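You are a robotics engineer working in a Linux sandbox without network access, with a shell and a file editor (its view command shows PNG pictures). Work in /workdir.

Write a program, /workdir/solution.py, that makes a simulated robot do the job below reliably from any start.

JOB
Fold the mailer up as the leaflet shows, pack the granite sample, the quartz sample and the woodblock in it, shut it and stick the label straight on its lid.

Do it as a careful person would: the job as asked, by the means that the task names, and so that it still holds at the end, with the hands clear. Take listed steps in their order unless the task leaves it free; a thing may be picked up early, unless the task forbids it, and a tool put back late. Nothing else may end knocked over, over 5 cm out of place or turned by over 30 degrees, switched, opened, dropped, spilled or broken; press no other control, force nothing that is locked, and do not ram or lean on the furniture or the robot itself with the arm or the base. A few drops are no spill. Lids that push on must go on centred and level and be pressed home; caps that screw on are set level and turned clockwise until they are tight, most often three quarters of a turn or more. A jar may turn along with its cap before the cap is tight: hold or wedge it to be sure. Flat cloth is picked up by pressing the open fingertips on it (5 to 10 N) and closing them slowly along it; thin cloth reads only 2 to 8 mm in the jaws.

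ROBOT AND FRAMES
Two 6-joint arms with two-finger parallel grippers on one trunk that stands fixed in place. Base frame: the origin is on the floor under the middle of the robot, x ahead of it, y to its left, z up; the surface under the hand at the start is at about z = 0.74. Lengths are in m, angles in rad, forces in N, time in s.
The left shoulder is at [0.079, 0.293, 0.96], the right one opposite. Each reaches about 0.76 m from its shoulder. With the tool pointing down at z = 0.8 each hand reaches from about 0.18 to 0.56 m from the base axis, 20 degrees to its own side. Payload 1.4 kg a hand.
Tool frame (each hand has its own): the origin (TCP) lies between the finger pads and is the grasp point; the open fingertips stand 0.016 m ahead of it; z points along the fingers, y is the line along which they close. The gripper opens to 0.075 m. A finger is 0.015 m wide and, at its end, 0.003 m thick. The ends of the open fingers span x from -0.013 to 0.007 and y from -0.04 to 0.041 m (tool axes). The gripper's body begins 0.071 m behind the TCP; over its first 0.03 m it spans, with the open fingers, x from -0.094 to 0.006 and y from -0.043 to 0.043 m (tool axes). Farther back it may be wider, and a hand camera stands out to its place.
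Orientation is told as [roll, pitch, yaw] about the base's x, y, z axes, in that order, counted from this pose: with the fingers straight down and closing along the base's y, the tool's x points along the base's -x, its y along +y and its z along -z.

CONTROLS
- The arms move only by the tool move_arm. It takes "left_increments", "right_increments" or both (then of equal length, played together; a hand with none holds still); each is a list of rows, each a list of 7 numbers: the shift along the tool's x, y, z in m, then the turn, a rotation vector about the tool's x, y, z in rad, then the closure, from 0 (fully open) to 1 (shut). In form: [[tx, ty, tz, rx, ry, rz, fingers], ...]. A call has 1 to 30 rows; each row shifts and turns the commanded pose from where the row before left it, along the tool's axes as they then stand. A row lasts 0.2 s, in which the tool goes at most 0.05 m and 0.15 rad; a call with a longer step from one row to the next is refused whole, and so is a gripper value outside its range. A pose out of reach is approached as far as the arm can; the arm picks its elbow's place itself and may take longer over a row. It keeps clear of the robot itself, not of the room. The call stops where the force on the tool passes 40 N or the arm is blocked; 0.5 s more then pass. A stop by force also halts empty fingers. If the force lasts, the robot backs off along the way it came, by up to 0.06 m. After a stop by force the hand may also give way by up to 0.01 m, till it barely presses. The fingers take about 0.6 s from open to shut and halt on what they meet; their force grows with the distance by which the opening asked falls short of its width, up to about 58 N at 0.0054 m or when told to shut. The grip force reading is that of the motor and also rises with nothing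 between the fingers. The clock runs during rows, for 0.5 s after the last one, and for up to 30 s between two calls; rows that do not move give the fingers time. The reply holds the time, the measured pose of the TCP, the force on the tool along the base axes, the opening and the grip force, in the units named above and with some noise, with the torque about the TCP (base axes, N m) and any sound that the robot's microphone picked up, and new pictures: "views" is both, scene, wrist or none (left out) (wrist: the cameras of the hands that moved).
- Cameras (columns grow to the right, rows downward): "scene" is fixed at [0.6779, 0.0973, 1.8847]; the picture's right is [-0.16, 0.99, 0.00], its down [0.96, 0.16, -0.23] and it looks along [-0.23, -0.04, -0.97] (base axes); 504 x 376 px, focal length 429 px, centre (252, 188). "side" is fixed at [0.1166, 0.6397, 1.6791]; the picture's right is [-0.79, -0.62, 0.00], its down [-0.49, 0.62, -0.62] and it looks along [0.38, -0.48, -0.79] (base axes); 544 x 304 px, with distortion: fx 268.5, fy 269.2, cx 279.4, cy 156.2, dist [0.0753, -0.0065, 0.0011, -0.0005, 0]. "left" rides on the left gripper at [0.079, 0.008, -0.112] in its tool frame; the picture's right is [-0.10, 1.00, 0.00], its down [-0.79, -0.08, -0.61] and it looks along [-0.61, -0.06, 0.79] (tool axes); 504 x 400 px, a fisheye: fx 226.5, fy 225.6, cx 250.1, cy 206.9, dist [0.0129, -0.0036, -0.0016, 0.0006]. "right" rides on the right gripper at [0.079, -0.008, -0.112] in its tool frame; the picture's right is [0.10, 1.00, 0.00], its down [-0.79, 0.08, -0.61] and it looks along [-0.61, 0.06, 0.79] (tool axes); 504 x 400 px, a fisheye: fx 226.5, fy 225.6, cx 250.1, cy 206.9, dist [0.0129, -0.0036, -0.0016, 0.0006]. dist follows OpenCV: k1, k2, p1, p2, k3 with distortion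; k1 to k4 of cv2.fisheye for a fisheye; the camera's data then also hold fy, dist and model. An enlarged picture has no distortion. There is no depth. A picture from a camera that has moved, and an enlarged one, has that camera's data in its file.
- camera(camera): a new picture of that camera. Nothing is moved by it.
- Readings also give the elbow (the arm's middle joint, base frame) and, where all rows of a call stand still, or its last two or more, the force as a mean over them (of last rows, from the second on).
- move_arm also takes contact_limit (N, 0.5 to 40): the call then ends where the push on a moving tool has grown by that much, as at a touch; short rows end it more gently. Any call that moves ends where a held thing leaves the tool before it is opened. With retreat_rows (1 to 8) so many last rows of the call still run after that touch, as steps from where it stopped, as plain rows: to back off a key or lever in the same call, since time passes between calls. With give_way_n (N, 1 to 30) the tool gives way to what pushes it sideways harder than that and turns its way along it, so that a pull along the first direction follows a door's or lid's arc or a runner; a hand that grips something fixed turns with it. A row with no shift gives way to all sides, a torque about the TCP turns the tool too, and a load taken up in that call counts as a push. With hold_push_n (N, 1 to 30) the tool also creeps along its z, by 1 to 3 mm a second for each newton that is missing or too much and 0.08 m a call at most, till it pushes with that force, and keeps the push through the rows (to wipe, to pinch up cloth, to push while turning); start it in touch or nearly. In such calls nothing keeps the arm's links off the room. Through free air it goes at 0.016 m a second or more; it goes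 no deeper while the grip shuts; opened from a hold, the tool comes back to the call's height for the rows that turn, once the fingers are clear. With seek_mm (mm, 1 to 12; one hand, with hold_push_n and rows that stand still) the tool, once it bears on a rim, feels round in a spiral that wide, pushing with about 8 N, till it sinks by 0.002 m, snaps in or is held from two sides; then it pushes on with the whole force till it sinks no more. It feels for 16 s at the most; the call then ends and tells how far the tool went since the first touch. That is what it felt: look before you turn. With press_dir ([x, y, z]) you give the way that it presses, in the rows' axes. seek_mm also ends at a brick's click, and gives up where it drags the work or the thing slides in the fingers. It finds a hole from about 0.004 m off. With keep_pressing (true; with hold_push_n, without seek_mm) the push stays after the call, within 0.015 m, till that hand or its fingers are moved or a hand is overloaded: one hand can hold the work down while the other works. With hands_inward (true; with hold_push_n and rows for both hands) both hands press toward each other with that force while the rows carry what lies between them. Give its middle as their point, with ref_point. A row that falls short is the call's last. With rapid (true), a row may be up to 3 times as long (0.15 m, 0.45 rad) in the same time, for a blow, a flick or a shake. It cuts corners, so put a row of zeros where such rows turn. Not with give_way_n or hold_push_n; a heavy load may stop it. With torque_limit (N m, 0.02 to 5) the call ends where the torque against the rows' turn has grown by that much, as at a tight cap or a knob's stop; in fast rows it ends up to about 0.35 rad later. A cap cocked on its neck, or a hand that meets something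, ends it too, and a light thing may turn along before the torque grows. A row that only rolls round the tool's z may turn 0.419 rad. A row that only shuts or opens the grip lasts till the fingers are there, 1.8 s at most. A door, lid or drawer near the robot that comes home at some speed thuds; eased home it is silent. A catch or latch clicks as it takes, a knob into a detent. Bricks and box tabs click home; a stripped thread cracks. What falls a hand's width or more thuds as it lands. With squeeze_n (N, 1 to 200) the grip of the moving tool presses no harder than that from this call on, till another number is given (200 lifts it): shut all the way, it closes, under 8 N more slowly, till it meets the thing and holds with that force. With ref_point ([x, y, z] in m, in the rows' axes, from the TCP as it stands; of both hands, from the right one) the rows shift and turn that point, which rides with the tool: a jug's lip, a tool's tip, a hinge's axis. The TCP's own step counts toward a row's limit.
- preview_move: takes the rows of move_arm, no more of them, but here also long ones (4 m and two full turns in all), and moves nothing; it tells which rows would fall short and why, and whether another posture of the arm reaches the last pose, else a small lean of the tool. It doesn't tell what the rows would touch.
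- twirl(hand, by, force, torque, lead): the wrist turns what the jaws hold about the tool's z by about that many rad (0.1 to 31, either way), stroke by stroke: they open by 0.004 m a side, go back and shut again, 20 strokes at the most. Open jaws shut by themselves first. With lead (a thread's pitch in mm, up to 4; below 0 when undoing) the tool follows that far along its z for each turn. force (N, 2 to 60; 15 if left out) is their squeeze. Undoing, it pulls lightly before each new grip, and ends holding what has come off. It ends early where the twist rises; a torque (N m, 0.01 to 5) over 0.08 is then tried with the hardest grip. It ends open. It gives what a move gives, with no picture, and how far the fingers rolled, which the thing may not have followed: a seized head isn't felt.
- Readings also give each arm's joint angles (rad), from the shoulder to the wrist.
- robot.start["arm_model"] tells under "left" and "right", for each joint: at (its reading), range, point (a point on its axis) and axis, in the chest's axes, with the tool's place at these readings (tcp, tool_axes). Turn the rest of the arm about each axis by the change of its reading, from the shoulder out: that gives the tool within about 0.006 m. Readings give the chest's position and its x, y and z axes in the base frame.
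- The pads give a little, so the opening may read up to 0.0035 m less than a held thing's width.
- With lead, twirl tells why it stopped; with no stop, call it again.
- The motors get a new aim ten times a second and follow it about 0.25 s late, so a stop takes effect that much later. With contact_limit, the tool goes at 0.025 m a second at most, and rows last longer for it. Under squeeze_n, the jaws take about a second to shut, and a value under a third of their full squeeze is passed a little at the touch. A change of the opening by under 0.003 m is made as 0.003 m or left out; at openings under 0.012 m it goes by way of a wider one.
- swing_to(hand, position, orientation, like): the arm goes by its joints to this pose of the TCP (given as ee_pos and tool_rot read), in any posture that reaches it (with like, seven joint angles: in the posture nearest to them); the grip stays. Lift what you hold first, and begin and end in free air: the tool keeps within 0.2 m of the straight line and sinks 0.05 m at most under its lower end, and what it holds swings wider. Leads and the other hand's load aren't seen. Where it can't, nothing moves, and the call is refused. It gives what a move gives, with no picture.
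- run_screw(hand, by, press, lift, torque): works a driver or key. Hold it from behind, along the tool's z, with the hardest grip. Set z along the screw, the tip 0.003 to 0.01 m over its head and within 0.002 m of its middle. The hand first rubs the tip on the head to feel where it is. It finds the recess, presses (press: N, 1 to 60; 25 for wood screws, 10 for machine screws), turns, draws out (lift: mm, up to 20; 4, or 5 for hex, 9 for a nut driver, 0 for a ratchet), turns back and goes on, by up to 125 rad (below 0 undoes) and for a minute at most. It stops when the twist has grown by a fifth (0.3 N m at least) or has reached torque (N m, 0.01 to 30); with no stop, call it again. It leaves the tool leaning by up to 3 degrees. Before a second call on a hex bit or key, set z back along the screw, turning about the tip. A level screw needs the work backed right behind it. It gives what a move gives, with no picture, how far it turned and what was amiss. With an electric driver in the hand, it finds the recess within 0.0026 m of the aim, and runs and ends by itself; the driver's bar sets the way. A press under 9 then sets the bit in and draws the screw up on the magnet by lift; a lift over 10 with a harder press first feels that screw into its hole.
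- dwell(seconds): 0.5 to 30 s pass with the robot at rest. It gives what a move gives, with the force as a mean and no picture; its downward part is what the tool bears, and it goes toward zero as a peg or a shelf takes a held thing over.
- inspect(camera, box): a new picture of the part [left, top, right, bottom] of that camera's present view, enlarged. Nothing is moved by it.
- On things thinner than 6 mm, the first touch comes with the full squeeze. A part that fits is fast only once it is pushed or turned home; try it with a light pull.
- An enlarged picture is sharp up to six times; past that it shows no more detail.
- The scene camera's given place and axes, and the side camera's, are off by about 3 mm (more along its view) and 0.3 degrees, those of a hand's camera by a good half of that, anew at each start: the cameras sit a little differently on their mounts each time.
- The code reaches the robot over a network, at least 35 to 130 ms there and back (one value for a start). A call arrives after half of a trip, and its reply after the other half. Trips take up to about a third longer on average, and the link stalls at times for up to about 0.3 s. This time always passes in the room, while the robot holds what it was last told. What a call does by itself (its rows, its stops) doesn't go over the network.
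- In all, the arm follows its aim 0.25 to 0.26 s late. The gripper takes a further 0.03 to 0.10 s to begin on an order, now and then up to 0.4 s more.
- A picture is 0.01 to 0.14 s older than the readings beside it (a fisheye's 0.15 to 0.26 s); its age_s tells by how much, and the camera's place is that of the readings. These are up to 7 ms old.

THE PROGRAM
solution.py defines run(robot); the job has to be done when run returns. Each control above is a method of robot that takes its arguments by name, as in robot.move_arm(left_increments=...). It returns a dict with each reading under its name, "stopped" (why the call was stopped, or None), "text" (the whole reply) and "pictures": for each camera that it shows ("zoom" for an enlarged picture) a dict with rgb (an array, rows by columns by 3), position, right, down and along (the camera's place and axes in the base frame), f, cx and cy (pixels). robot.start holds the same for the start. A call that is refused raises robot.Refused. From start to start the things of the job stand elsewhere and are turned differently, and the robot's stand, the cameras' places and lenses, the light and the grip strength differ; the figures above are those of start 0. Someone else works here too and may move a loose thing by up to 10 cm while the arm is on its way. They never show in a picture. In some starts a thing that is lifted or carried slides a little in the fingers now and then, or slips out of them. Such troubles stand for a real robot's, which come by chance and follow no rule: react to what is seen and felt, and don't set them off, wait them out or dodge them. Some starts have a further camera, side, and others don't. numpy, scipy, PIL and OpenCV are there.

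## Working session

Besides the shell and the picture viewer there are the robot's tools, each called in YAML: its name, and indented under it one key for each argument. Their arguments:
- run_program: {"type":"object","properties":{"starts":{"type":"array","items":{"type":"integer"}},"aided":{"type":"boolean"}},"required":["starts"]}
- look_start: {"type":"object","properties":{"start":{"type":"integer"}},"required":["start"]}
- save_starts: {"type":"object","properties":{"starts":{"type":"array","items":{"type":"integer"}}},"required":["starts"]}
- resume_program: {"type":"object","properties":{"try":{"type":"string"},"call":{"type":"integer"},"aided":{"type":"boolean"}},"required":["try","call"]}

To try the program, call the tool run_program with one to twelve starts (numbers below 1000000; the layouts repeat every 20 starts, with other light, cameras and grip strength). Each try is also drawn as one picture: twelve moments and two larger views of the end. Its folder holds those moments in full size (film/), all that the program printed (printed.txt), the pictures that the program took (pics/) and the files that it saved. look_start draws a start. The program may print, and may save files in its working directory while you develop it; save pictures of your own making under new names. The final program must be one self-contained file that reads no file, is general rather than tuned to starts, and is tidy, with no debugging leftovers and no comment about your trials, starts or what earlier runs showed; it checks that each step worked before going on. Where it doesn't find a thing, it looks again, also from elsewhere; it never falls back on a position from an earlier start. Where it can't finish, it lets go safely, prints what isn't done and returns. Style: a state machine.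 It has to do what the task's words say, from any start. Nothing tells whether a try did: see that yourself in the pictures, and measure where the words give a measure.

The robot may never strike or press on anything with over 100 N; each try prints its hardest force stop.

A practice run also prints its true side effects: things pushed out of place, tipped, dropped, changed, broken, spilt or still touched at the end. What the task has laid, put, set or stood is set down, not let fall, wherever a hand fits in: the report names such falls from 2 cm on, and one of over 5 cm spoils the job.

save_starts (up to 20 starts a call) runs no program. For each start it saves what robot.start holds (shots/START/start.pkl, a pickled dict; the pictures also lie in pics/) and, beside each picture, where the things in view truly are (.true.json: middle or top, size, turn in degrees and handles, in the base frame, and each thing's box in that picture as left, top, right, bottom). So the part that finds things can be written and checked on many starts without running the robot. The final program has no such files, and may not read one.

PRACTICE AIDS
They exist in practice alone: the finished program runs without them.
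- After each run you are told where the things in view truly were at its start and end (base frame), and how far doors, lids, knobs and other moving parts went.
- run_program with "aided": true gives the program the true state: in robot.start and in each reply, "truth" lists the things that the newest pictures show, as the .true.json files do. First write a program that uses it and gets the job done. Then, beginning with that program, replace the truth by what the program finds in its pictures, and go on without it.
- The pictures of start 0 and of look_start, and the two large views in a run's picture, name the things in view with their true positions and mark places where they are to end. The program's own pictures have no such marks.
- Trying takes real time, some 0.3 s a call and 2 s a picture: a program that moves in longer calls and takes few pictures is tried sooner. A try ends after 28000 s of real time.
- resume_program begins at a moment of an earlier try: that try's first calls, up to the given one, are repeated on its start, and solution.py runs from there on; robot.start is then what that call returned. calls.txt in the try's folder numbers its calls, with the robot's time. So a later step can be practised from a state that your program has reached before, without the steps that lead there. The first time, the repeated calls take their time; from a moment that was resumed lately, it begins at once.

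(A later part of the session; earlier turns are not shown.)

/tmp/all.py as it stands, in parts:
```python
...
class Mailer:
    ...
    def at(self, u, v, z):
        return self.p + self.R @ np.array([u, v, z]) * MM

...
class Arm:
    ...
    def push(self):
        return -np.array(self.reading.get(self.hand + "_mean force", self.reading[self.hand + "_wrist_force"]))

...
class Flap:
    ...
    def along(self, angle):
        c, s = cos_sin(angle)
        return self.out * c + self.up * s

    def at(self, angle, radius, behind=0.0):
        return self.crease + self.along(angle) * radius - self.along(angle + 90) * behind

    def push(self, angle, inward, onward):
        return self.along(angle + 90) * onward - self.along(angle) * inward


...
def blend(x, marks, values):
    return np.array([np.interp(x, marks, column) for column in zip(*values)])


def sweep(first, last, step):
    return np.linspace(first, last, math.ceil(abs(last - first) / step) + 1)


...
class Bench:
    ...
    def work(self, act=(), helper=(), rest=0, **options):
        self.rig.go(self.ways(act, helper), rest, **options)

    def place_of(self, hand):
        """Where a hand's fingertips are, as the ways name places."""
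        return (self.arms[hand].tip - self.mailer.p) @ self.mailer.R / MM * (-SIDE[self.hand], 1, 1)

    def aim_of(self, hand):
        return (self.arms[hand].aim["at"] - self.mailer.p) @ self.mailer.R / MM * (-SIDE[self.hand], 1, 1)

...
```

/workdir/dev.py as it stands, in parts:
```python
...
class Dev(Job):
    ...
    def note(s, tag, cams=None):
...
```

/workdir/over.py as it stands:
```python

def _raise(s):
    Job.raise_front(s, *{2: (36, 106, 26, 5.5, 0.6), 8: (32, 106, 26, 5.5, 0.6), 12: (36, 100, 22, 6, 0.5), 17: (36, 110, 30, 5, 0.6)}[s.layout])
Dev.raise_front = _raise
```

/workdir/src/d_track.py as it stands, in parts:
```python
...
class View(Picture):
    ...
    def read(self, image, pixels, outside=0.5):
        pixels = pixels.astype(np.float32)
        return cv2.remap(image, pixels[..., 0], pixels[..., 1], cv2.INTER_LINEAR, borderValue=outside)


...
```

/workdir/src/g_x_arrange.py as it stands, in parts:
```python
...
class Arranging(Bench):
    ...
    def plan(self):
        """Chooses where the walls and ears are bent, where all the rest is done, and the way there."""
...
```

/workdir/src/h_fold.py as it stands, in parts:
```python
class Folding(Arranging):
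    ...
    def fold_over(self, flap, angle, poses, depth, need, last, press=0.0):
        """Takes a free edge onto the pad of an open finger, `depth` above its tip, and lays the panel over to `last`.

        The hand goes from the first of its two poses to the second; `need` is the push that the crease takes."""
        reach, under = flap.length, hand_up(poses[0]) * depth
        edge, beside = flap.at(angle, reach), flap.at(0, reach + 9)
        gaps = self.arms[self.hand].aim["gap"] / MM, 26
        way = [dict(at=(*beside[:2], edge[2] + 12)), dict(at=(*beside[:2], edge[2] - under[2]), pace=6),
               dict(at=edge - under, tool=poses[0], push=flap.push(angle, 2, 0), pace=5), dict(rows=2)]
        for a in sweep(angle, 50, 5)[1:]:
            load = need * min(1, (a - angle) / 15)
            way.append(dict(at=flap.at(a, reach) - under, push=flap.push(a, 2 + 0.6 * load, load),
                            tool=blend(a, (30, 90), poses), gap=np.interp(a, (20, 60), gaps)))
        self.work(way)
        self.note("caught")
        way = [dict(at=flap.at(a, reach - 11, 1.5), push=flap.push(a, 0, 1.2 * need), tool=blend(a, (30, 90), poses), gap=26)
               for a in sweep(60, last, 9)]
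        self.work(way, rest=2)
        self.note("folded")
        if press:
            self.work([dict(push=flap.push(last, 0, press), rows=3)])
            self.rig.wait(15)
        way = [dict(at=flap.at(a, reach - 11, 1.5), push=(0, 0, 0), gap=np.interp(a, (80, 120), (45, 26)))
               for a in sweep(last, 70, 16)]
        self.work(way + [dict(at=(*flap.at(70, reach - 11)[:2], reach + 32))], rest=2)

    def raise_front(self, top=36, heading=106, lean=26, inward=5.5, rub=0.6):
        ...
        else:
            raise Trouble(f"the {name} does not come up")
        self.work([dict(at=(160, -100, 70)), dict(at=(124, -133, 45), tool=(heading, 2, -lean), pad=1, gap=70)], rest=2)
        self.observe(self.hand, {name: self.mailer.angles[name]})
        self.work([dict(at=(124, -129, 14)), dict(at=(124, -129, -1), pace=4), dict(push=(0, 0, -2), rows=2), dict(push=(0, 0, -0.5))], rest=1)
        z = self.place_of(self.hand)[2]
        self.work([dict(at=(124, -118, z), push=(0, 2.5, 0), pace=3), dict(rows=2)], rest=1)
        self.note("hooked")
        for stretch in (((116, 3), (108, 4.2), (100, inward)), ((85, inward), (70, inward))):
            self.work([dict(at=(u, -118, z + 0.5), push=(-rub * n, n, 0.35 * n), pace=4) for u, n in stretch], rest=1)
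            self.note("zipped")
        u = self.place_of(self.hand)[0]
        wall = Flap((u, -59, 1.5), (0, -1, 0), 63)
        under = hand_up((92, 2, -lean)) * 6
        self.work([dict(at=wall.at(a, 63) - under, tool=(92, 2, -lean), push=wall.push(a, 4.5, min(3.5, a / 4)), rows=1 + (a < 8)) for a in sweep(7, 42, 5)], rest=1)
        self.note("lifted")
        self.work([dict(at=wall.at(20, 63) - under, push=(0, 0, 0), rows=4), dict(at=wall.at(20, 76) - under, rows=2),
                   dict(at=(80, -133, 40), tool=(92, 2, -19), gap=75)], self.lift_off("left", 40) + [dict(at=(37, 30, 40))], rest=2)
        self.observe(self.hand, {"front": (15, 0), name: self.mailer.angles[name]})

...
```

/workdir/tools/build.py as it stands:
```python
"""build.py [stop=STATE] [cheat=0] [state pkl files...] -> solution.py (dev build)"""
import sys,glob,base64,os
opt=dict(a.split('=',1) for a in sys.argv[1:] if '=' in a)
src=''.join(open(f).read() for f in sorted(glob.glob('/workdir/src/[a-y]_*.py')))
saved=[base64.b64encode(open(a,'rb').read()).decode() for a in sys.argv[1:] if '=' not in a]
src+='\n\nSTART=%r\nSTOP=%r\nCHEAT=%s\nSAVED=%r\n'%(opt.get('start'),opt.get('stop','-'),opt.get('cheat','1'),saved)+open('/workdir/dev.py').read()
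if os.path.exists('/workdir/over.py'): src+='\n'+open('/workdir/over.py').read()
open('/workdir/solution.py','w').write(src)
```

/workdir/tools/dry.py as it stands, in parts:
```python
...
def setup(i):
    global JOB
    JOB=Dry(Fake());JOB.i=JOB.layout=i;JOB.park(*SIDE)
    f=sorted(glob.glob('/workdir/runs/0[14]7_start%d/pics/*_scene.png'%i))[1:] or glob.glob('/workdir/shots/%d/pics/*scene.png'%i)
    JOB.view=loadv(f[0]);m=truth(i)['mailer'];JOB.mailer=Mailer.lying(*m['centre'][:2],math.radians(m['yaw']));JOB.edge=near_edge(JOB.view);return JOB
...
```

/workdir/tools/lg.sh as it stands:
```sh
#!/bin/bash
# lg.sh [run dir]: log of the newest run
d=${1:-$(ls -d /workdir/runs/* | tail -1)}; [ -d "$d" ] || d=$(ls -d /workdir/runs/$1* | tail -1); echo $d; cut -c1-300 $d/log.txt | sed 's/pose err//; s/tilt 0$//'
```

```bash
cd /workdir; python3 - <<'E'
s=open('src/h_fold.py').read()
a=s.index('        way = [dict(at=flap.at(a, reach - 11, 1.5), push=flap.push(a, 0, 1.2 * need)');b=s.index('        self.note("folded")')
s=s[:a]+'''
        def finger(a, force):
            return dict(at=flap.at(a, reach - 11, 1.5), push=flap.push(a, 0, force), tool=blend(a, (30, 90), poses), gap=26)

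        marks = (60, 112, 126, last) if press else (60, last)
        for begin, end in zip(marks, marks[1:]):
            self.work([finger(a, 1.2 * need) for a in sweep(begin, end, 9)], rest=2)
            for force in 1.2 * need + np.array([2, 4, 6, 7]):
                self.note("forced")
                if end == last or (self.aim_of(self.hand) - self.place_of(self.hand)) @ flap.along(end + 90) < 7:
                    break
                self.work([dict(finger(end, force), rows=3)], [dict(push=(0, -0.4 * force, -19), rows=3)], rest=4)
'''+s[b:]
s=s.replace('''        for stretch in (((116, 3), (108, 4.2), (100, inward)), ((85, inward), (70, inward))):
            self.work([dict(at=(u, -118, z + 0.5), push=(-rub * n, n, 0.35 * n), pace=4) for u, n in stretch], rest=1)
            self.note("zipped")
''','''        self.work([dict(at=(u, -118, z + 0.5), push=(-rub * n, n, 0.35 * n), pace=4) for u, n in ((116, 3), (108, 4.2), (100, inward))], rest=2)
        self.note("zipped")
''').replace("push=wall.push(a, 4.5, min(3.5, a / 4)), rows","push=wall.push(a, 4.5, min(3.5, a / 4)) - (2, 0, 0), rows").replace("tool=(92, 2, -lean), push=wall","tool=(heading, 2, -lean), push=wall")
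open('src/h_fold.py','w').write(s)
E
python3 tools/build.py stop=ears runs/053_start2/state_058_front_wall.pkl runs/053_start8/state_068_front_wall.pkl runs/053_start12/state_070_front_wall.pkl runs/052_start17/state_079_front_wall.pkl
```

```text
(no output)
```

resume_program:
  try: "053_start2"
  call: 58
  aided: true

```text
start 2: the program ran to its end; ended at 175 s after 45 calls; force stops 0; side effects: none; picture: runs/055_start2/film.png
truly, at the start (base frame, m): mailer middle [0.415, 0.061, 0.741], turned -70.0 degrees; granite sample middle [0.54, 0.474, 0.749], turned 45.0 degrees; mailer inside top [0.418, 0.063, 0.743], turned -70.0 degrees; quartz sample middle [0.612, 0.324, 0.749], turned 15.0 degrees; woodblock middle [0.342, -0.261, 0.749], turned -23.0 degrees; label middle [0.596, -0.253, 0.815], turned -88.0 degrees; mailer right front ear middle [0.373, -0.088, 0.741], turned to -0.0 degrees (shut 90.0, open 0.0); mailer front wall middle [0.33, 0.031, 0.741], turned to 0.0 degrees (shut 90.0, open 0.0); mailer right outer wall middle [0.46, -0.066, 0.741], turned to -0.0 degrees (shut 90.0, open 0.0); mailer right wall top middle [0.472, -0.099, 0.741], turned to 0.0 degrees (shut 90.0, open 0.0); mailer right inner wall middle [0.484, -0.131, 0.741], turned to 0.0 degrees (shut 90.0, open 0.0); mailer right back ear middle [0.541, -0.027, 0.741], turned to 0.0 degrees (shut 90.0, open 0.0); mailer left front ear middle [0.288, 0.15, 0.741], turned to -0.0 degrees (shut 90.0, open 0.0); mailer back wall middle [0.5, 0.092, 0.741], turned to -0.0 degrees (shut 90.0, open 0.0); mailer left inner wall middle [0.345, 0.253, 0.741], turned to 0.0 degrees (shut 90.0, open 0.0); mailer left outer wall middle [0.369, 0.188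, 0.741], turned to -0.0 degrees (shut 90.0, open 0.0)
truly, at the end (base frame, m): mailer middle [0.397, 0.049, 0.741], turned -88.0 degrees; granite sample middle [0.54, 0.474, 0.749], turned 45.0 degrees; mailer inside top [0.401, 0.049, 0.743], turned -88.0 degrees; quartz sample middle [0.612, 0.324, 0.749], turned 15.0 degrees; woodblock middle [0.342, -0.261, 0.749], turned -23.0 degrees; label middle [0.596, -0.253, 0.815], turned -88.0 degrees; mailer right front ear middle [0.335, -0.079, 0.771], turned to -10.5 degrees (shut 90.0, open 0.0); mailer front wall middle [0.336, 0.047, 0.773], turned to 87.3 degrees (shut 90.0, open 0.0); mailer right outer wall middle [0.4, -0.086, 0.742], turned to 0.0 degrees (shut 90.0, open 0.0); mailer back wall middle [0.488, 0.051, 0.742], turned to 0.0 degrees (shut 90.0, open 0.0); mailer right wall top middle [0.401, -0.121, 0.742], turned to 1.2 degrees (shut 90.0, open 0.0); mailer right back ear middle [0.489, -0.075, 0.742], turned to 0.1 degrees (shut 90.0, open 0.0); mailer right inner wall middle [0.402, -0.155, 0.742], turned to -0.0 degrees (shut 90.0, open 0.0); mailer lid middle [0.576, 0.053, 0.742], turned to -0.1 degrees (shut 90.0, open 0.0); mailer left front ear middle [0.327, 0.172, 0.771], turned to -12.8 degrees (shut 90.0, open 0.0); mailer left outer wall middle [0.393, 0.184, 0.742], turned to 0.1 degrees (shut 90.0, open 0.0)
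truly, parts that move: mailer right front ear turns from 90 (shut) to 0 (open) degrees: -0 at the start, -27.9 to 33.4 on the way, -10.5 at the end; mailer front wall turns from 90 (shut) to 0 (open) degrees: 0 at the start, 0 to 146.4 on the way, 87.3 at the end; mailer right outer wall turns from 90 (shut) to 0 (open) degrees: -0 at the start, -1.3 to -0 on the way, 0 at the end; mailer right wall top turns from 90 (shut) to 0 (open) degrees: 0 at the start, 0 to 1.8 on the way, 1.2 at the end; mailer right inner wall turns from 90 (shut) to 0 (open) degrees: 0 at the start, 0 to 0 on the way, -0 at the end; mailer right back ear turns from 90 (shut) to 0 (open) degrees: 0 at the start, 0 to 0.1 on the way, 0.1 at the end; mailer left front ear turns from 90 (shut) to 0 (open) degrees: -0 at the start, -27.8 to 0.1 on the way, -12.8 at the end; mailer back wall turns from 90 (shut) to 0 (open) degrees: -0 at the start, -0 to 0.1 on the way, 0 at the end
```

```bash
cd /workdir; tools/lg.sh
```

```text
/workdir/runs/055_start2
== front_wall #58 t95
  look #61 right n=328   [ 0.1  0.2 -0.7] 0.5 
hold l [10 -5  5] d[-1 -2  2] F[  0   0 -22] w0.0/39
pried #64 t108 r [144 -80  32] d[ 4 -3 -2] F[-5  0  0] w40.5/2 l [10 -5  5] d[ 0 -3  2] F[  0   0 -22] w0.0/39 | rfe=33 |  [0.1 0.2 0.3] 0.5 
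  look #66 right n=314 rfe 11/12  [0.4 0.8 0.2] 0.5 
  look #68 right n=361 rfe 10/12  [-0.8 -0.   0.3] 0.6 
hooked #71 t120 r [ 124 -118    2] d[-1  0  0] F[-1  3  0] w70.3/1 l [11 -5  5] d[ 0 -3  2] F[  0   0 -22] w0.0/39 | rfe=11 |  [-0.8 -0.   0.3] 0.6 
zipped #73 t122 r [ 100 -118    3] d[10 -1 -1] F[-6  6  0] w70.7/3 l [11 -5  5] d[ 0 -3  2] F[  0   0 -22] w0.0/39 | fron=3 rfe=21 |  [-0.8 -0.   0.3] 0.6 
lifted #75 t125 r [ 110 -103   38] d[-1 -2 -4] F[-1  4  2] w70.7/3 l [11 -5  5] d[ 0 -4  2] F[  0   1 -23] w0.0/38 | fron=36 rfe=18 |  [-0.8 -0.   0.3] 0.6 
  look #77 right n=313 fron 14/15 rfe 14/14  [-0.   0.5  0.6] -0.4 
hold l [37 30  5] d[ 0 -4  2] F[  1   1 -22] w0.0/39
caught #80 t135 r [ 79 -95  36] d[-5  7 -1] F[2 2 3] w38.2/2 l [37 30  5] d[ 0 -1  2] F[  0  -1 -22] w0.0/39 | fron=54 rfe=14 |  [-0.1 -0.5  0.6] -0.4 
forced #82 t138 r [ 80 -41  50] d[-4 -9  1] F[-2  7 -5] w26.6/2 l [37 30  5] d[ 0 -2  2] F[  0   0 -22] w0.0/39 | fron=99 rfe=14 |  [-0.1 -0.5  0.6] -0.4 
forced #84 t140 r [ 80 -41  50] d[-5 -8  1] F[ 0  8 -5] w26.8/3 l [37 30  5] d[-1 -4  1] F[  1  -3 -22] w0.0/39 | fron=100 rfe=13 |  [-0.1 -0.5  0.6] -0.4 
forced #86 t142 r [ 80 -41  50] d[-5 -4  1] F[ 0  8 -3] w26.8/4 l [37 30  5] d[-2 -4  2] F[  1  -4 -22] w0.0/39 | fron=106 rfe=12 ro=-1 rt=2 |  [-0.1 -0.5 -0.4] -0.4 
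forced #88 t144 r [ 80 -30  44] d[ -7 -19  -1] F[-1  8 -7] w26.8/3 l [37 30  5] d[-1 -4  1] F[  0  -3 -21] w0.0/39 | fron=103 rfe=11 rt=2 |  [-0.1 -0.5 -0.4] -0.4 
forced #90 t146 r [ 80 -30  44] d[ -8 -18  -1] F[ 0  8 -6] w26.8/3 l [37 30  5] d[-1 -4  1] F[  1  -2 -22] w0.0/39 | fron=104 rfe=10 rt=2 |  [-0.1 -0.5 -0.4] -0.4 
forced #92 t148 r [ 80 -30  44] d[ -8 -14  -2] F[ 1  8 -4] w26.8/3 l [37 30  5] d[-1 -4  2] F[  1  -3 -21] w0.0/39 | fron=111 rfe=8 ro=-1 rt=2 |  [-0.1 -1.5 -0.4] -0.4 
forced #94 t150 r [ 80 -30  44] d[ 1  7 -4] F[ 2  6 -2] w26.4/2 l [37 30  5] d[-2 -3  1] F[  1  -4 -21] w0.0/39 | fron=134 rfe=-0 rt=1 |  [-0.1 -1.5  0.6] -0.4 
forced #96 t152 r [ 80 -16  30] d[3 1 5] F[ -5   6 -10] w26.2/0 l [37 30  5] d[-2 -3  1] F[  1  -4 -22] w0.0/39 | fron=142 lfe=-16 rfe=-17 rt=1 |  [-0.1 -1.5  0.6] -0.4 
folded #97 t152 r [ 80 -16  30] d[3 1 5] F[ -5   6 -10] w26.2/0 l [37 30  5] d[-2 -3  1] F[  1  -4 -22] w0.0/39 | fron=143 lfe=-16 rfe=-17 rt=1 |  [-0.1 -1.5  0.6] -0.4 
  look #101 right n=342 fron 88/87 rfe -8/-10  [-0.3 -0.   1.2] -0.4 
```

```bash
cd /workdir; cat > /tmp/pl.py <<'E'
__name__='x';exec(open('/workdir/tools/dry.py').read())
for i in range(20):
    j=setup(i);j.plan();m=j.middle_place
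    print(i,'edge %.3f'%j.edge,'mid %.3f %.3f %.0f'%(*m.p[:2],math.degrees(m.yaw)),'last %.3f'%j.last_place.p[1],'hook %.0f wall %.0f'%((m.at(124,-129,0)[0]-j.edge)*1000,(m.at(80,-122,0)[0]-j.edge)*1000),'strokes',len(j.strokes),'start %.3f %.3f %.0f'%(*j.mailer.p[:2],math.degrees(j.mailer.yaw)))
E
python3 /tmp/pl.py
```

```text
0 edge 0.250 mid 0.395 0.040 -90 last 0.040 hook 16 wall 23 strokes 1 start 0.404 0.047 -116
1 edge 0.193 mid 0.382 0.090 -98 last 0.050 hook 44 wall 57 strokes 2 start 0.349 0.118 -74
2 edge 0.246 mid 0.395 0.050 -90 last 0.050 hook 20 wall 27 strokes 1 start 0.415 0.061 -70
3 edge 0.305 mid 0.395 0.050 -90 last 0.050 hook -39 wall -32 strokes 1 start 0.454 -0.037 -106
4 edge 0.293 mid 0.395 0.010 -90 last 0.010 hook -27 wall -20 strokes 6 start 0.474 -0.094 31
5 edge 0.198 mid 0.395 0.050 -90 last 0.050 hook 68 wall 75 strokes 1 start 0.360 0.131 -118
6 edge 0.193 mid 0.370 0.120 -98 last 0.050 hook 31 wall 45 strokes 4 start 0.490 -0.028 14
7 edge 0.245 mid 0.395 0.120 -90 last 0.050 hook 21 wall 28 strokes 2 start 0.469 0.162 -138
8 edge 0.241 mid 0.395 0.070 -90 last 0.070 hook 25 wall 32 strokes 1 start 0.340 0.088 -82
9 edge 0.243 mid 0.395 0.120 -90 last 0.050 hook 23 wall 30 strokes 2 start 0.451 0.098 -47
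10 edge 0.254 mid 0.370 0.160 -90 last 0.090 hook -13 wall -6 strokes 6 start 0.453 0.157 49
11 edge 0.250 mid 0.395 0.040 -90 last 0.040 hook 16 wall 23 strokes 2 start 0.448 0.020 -151
12 edge 0.197 mid 0.382 0.070 -90 last 0.070 hook 56 wall 63 strokes 1 start 0.426 0.050 -74
13 edge 0.251 mid 0.395 0.110 -90 last 0.090 hook 15 wall 22 strokes 4 start 0.451 0.333 157
14 edge 0.240 mid 0.395 0.050 -90 last 0.050 hook 26 wall 33 strokes 5 start 0.472 0.073 57
15 edge 0.302 mid 0.395 0.050 -90 last 0.050 hook -36 wall -29 strokes 4 start 0.497 0.134 164
16 edge 0.208 mid 0.382 0.160 -90 last 0.090 hook 45 wall 52 strokes 5 start 0.352 0.002 29
17 edge 0.239 mid 0.395 0.090 -90 last 0.090 hook 27 wall 34 strokes 1 start 0.449 0.017 -102
18 edge 0.299 mid 0.395 0.050 -90 last 0.050 hook -33 wall -26 strokes 2 start 0.455 0.194 -84
19 edge 0.199 mid 0.395 0.110 -98 last 0.080 hook 51 wall 64 strokes 4 start 0.417 0.177 137
```

```bash
cd /workdir; cat src/d_u_things.py src/b_cam.py
```

```text
BLOCK = np.array([0.072, 0.04, 0.018])
LABEL = np.array([0.08, 0.06, 0.0])
FEEDER = np.array([0.118, 0.12, 0.075])
LABEL_LEVEL = TABLE + FEEDER[2]
CELL, LOW, HIGH = 0.004, np.array([0.0, -0.8]), np.array([1.0, 0.9])


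def ahead_of(pose):
    """The direction of a pose on the table, which is x, y and the heading (rad) of the thing's length."""
    return np.array([math.cos(pose[2]), math.sin(pose[2]), 0])


class Box:
    """An upright box."""

    def __init__(self, pose, size, foot=TABLE):
        self.half, self.R = np.array(size) / 2, rot(EZ, pose[2])
        self.middle = np.array([pose[0], pose[1], foot + self.half[2]])

    @property
    def corners(self):
        return self.middle + (np.array(list(itertools.product((-1, 1), repeat=3))) * self.half) @ self.R.T

    def distance(self, points):
        beyond = np.abs((points - self.middle) @ self.R) - self.half
        return np.linalg.norm(np.maximum(beyond, 0), axis=-1) + np.minimum(beyond.max(-1), 0)


def feeder_boxes(label):
    """The feeder's body, and the label that stands out from it."""
    return [Box(label + 0.043 * ahead_of(label), FEEDER), Box(label, (0.08, 0.1, 0.006), LABEL_LEVEL - 0.005)]


def paint(image, pixels, value):
    """Fills the convex hull of these pixels."""
    hull = cv2.convexHull(np.round(np.clip(pixels, -2000, 4000) * 16).astype(np.int32))
    return cv2.fillConvexPoly(image, hull, value, cv2.LINE_AA, 4)


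def strangeness(view, mailer, boxes):
    """For each pixel: 1 where it is not table, -1 where it is, and 0 on the mailer and the boxes."""
    known = np.zeros(view.tone.shape, np.uint8)
    for number, (R, p) in enumerate(mailer.frames().values()):
        paint(known, view.project(p + RIM_PLACE[RIM_PANEL == number] @ R[:, :2].T * MM), 1)
    for box in boxes:
        paint(known, view.project(box.corners), 1)
    return np.clip((view.tone - 0.22) / 0.12, -1, 1) * (1 - cv2.dilate(known, np.ones((3, 3))))


def whiteness(view):
    """For each pixel: 1 where it is white, -1 where it is as dark as the table."""
    grey = cv2.GaussianBlur(view.rgb.astype(np.float32), (0, 0), 0.7).mean(-1)
    level = grey / np.median(grey[view.tone < 0.15]) if (view.tone < 0.15).any() else 0 * grey
    return np.where(view.tone < 0.7, np.clip((level - 1.5) / 0.4, -1, 1), -1).astype(np.float32)


def best_places(layers, stencils, turns):
    """For each cell of the table's map, how well the stencils fit their layers there at best, and at what turn."""
    offsets = np.stack(np.meshgrid(*[np.arange(-32, 33) * CELL] * 2, indexing="ij"), -1)
    scores = np.array([sum(cv2.filter2D(layer, -1, stencil.astype(np.float32))
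                           for layer, stencil in zip(layers, stencils(offsets @ rot(EZ, turn)[:2, :2]))) for turn in turns])
    return scores.max(0), turns[scores.argmax(0)]


def patch(offsets, size, hole=(0, 0)):
    """A rectangle's stencil, which takes the mean."""
    inside = (np.abs(offsets) <= np.array(size[:2]) / 2).all(-1) & ~(np.abs(offsets) < np.array(hole[:2]) / 2).all(-1)
    return inside / inside.sum()


def peak(score, turn):
    i, j = np.unravel_index(score.argmax(), score.shape)
    return np.array([*(LOW + np.array([i, j]) * CELL), turn[i, j]])


def fit_box(view, evidence, guess, size, foot=TABLE):
    """Lays a box's outline on the evidence (1 for it, -1 against). Returns its pose and how well it stands out."""
    def covered(pose, size=size):
        return paint(np.zeros(evidence.shape, np.uint8), view.project(Box(pose, size, foot).corners), 255)

    steps = np.array([[0, 0, 0], [0.006, 0, 0], [0, 0.006, 0], [0, 0, 0.15]])
    for _ in range(2):
        guess = minimize(lambda pose: -np.vdot(covered(pose), evidence) / 255, guess, method="Nelder-Mead",
                         options=dict(initial_simplex=guess + steps, xatol=0.002, fatol=0.5, maxfev=120)).x
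    inside, around = covered(guess) > 127, covered(guess, size + (0.024, 0.024, 0)) > 127
    if not inside.any():
        return guess, 0.0
    return guess, (evidence[inside].mean() - evidence[around & ~inside].sum() / max((around & ~inside).sum(), 1)) / 2


def search_label(view):
    """The white label on its dark feeder, which stands free on the table; roughly, or None."""
    white = whiteness(view)
    dark, table = (view.tone > 0.13) & (view.tone < 0.36) & (white < -0.99), view.tone < 0.13
    layers = [table_map(view, image.astype(np.float32), LOW, HIGH, CELL, LABEL_LEVEL, 0) for image in (white, dark, table)]
    score, turn = best_places(layers, lambda o: (patch(o, LABEL), patch(o - (0.07, 0), (0.05, 0.11)),
                                                 2 * patch(o - (0.025, 0), (0.2, 0.2), (0.18, 0.17))),
                              np.radians(np.arange(0, 360, 8)))
    return peak(score, turn) if score.max() > 2.4 else None


def fit_label(view, guess):
    """The label's pose and how well it stands out; its print is painted over first."""
    width = np.linalg.norm(np.subtract(*view.project(np.r_[guess[:2], LABEL_LEVEL] + [(0, 0, 0), (0.008, 0, 0)])))
    white = cv2.morphologyEx(whiteness(view), cv2.MORPH_CLOSE, disc(width / 2))
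    return fit_box(view, white, guess, LABEL, LABEL_LEVEL)


def disc(radius):
    return cv2.getStructuringElement(cv2.MORPH_ELLIPSE, (2 * round(radius) + 1,) * 2)


def bulky(layer):
    """The cells of a map that belong to things much larger than a sample."""
    strange = (layer > 0.1).astype(np.uint8)
    return cv2.dilate(cv2.morphologyEx(strange, cv2.MORPH_OPEN, disc(0.044 / CELL)), disc(0.024 / CELL)) * strange > 0


def search_blocks(view, evidence, edge, count):
    """The poses of up to so many samples on the table."""
    layer = table_map(view, evidence, LOW, HIGH, CELL, TABLE + BLOCK[2] / 2)
    layer[bulky(layer)] = 0
    score, turn = best_places([layer], lambda o: [patch(o, BLOCK) - patch(o, BLOCK + 0.032, BLOCK + 0.012)],
                              np.radians(np.arange(0, 180, 12)))
    score[:round((edge - LOW[0]) / CELL)], found = 0, []
    while len(found) < count and score.max() > 1.2:
        guess = peak(score, turn)
        paint(score, (Box(guess, BLOCK + 0.03).corners[:, 1::-1] - LOW[::-1]) / CELL, 0)
        block, clearness = fit_box(view, evidence, guess, BLOCK)
        if clearness > 0.5:
            found.append(block)
    return found


class Ground:
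    """A map of the table that tells how far a place is from the cells marked on it."""

    def __init__(self, marked, outlines=()):
        marked = marked.astype(np.uint8) * 255
        for points in outlines:
            paint(marked, (points[:, 1::-1] - LOW[::-1]) / CELL, 255)
        away = [cv2.distanceTransform(cells.astype(np.uint8), cv2.DIST_L2, 5) for cells in (marked < 128, marked >= 128)]
        self.distances = (away[0] - away[1]) * CELL

    def room(self, points):
        cells = np.round((np.asarray(points)[..., :2] - LOW) / CELL).astype(int)
        cells = np.clip(cells, 0, np.array(self.distances.shape) - 1)
        return self.distances[cells[..., 0], cells[..., 1]]


class Picture:
    """One camera picture with its projection."""

    def __init__(self, data):
        self.rgb = np.asarray(data["rgb"])
        self.position = np.array(data["position"], float)
        self.axes = np.array([data["right"], data["down"], data["along"]], float)
        self.f = np.array([data["f"], data.get("fy", data["f"])], float)
        self.centre = np.array([data["cx"], data["cy"]], float) - 0.5
        self.dist = np.array(data.get("dist", [0] * 5), float)
        self.model = data.get("model", "pinhole")

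    def project(self, points):
        c = (np.asarray(points, float) - self.position) @ self.axes.T
        x, y, z = c[..., 0], c[..., 1], c[..., 2]
        k = self.dist
        if self.model == "fisheye":
            r = np.maximum(np.hypot(x, y), 1e-9)
            t = np.arctan2(r, z)
            t2 = t * t
            s = t * (1 + t2 * (k[0] + t2 * (k[1] + t2 * (k[2] + t2 * k[3])))) / r
            x, y = x * s, y * s
        else:
            z = np.maximum(z, 1e-3)
            x, y = x / z, y / z
            r2 = np.minimum(x * x + y * y, 4.0)
            s = 1 + r2 * (k[0] + r2 * (k[1] + r2 * k[4]))
            x, y = (x * s + 2 * k[2] * x * y + k[3] * (r2 + 2 * x * x),
                    y * s + 2 * k[3] * x * y + k[2] * (r2 + 2 * y * y))
        return np.stack([x, y], -1) * self.f + self.centre

    def rays(self, pixels):
        n = (np.asarray(pixels, float).reshape(-1, 2) - self.centre) / self.f
        k = self.dist
        if self.model == "fisheye":
            d = np.maximum(np.hypot(n[:, 0], n[:, 1]), 1e-9)
            t = d.copy()
            for _ in range(8):
                t2 = t * t
                t = d / (1 + t2 * (k[0] + t2 * (k[1] + t2 * (k[2] + t2 * k[3]))))
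            c = np.c_[n * (np.sin(t) / d)[:, None], np.cos(t)]
        else:
            n = cv2.undistortPoints(n[:, None], np.eye(3), k)[:, 0]
            c = np.c_[n, np.ones(len(n))]
        return c @ self.axes

    def on_level(self, pixels, z):
        r = self.rays(pixels)
        return self.position + r * ((z - self.position[2]) / r[:, 2])[:, None]

    def sample(self, points, image=None):
        uv = self.project(points).astype(np.float32)
        return cv2.remap(self.rgb if image is None else image, uv[..., 0], uv[..., 1], cv2.INTER_LINEAR)
```

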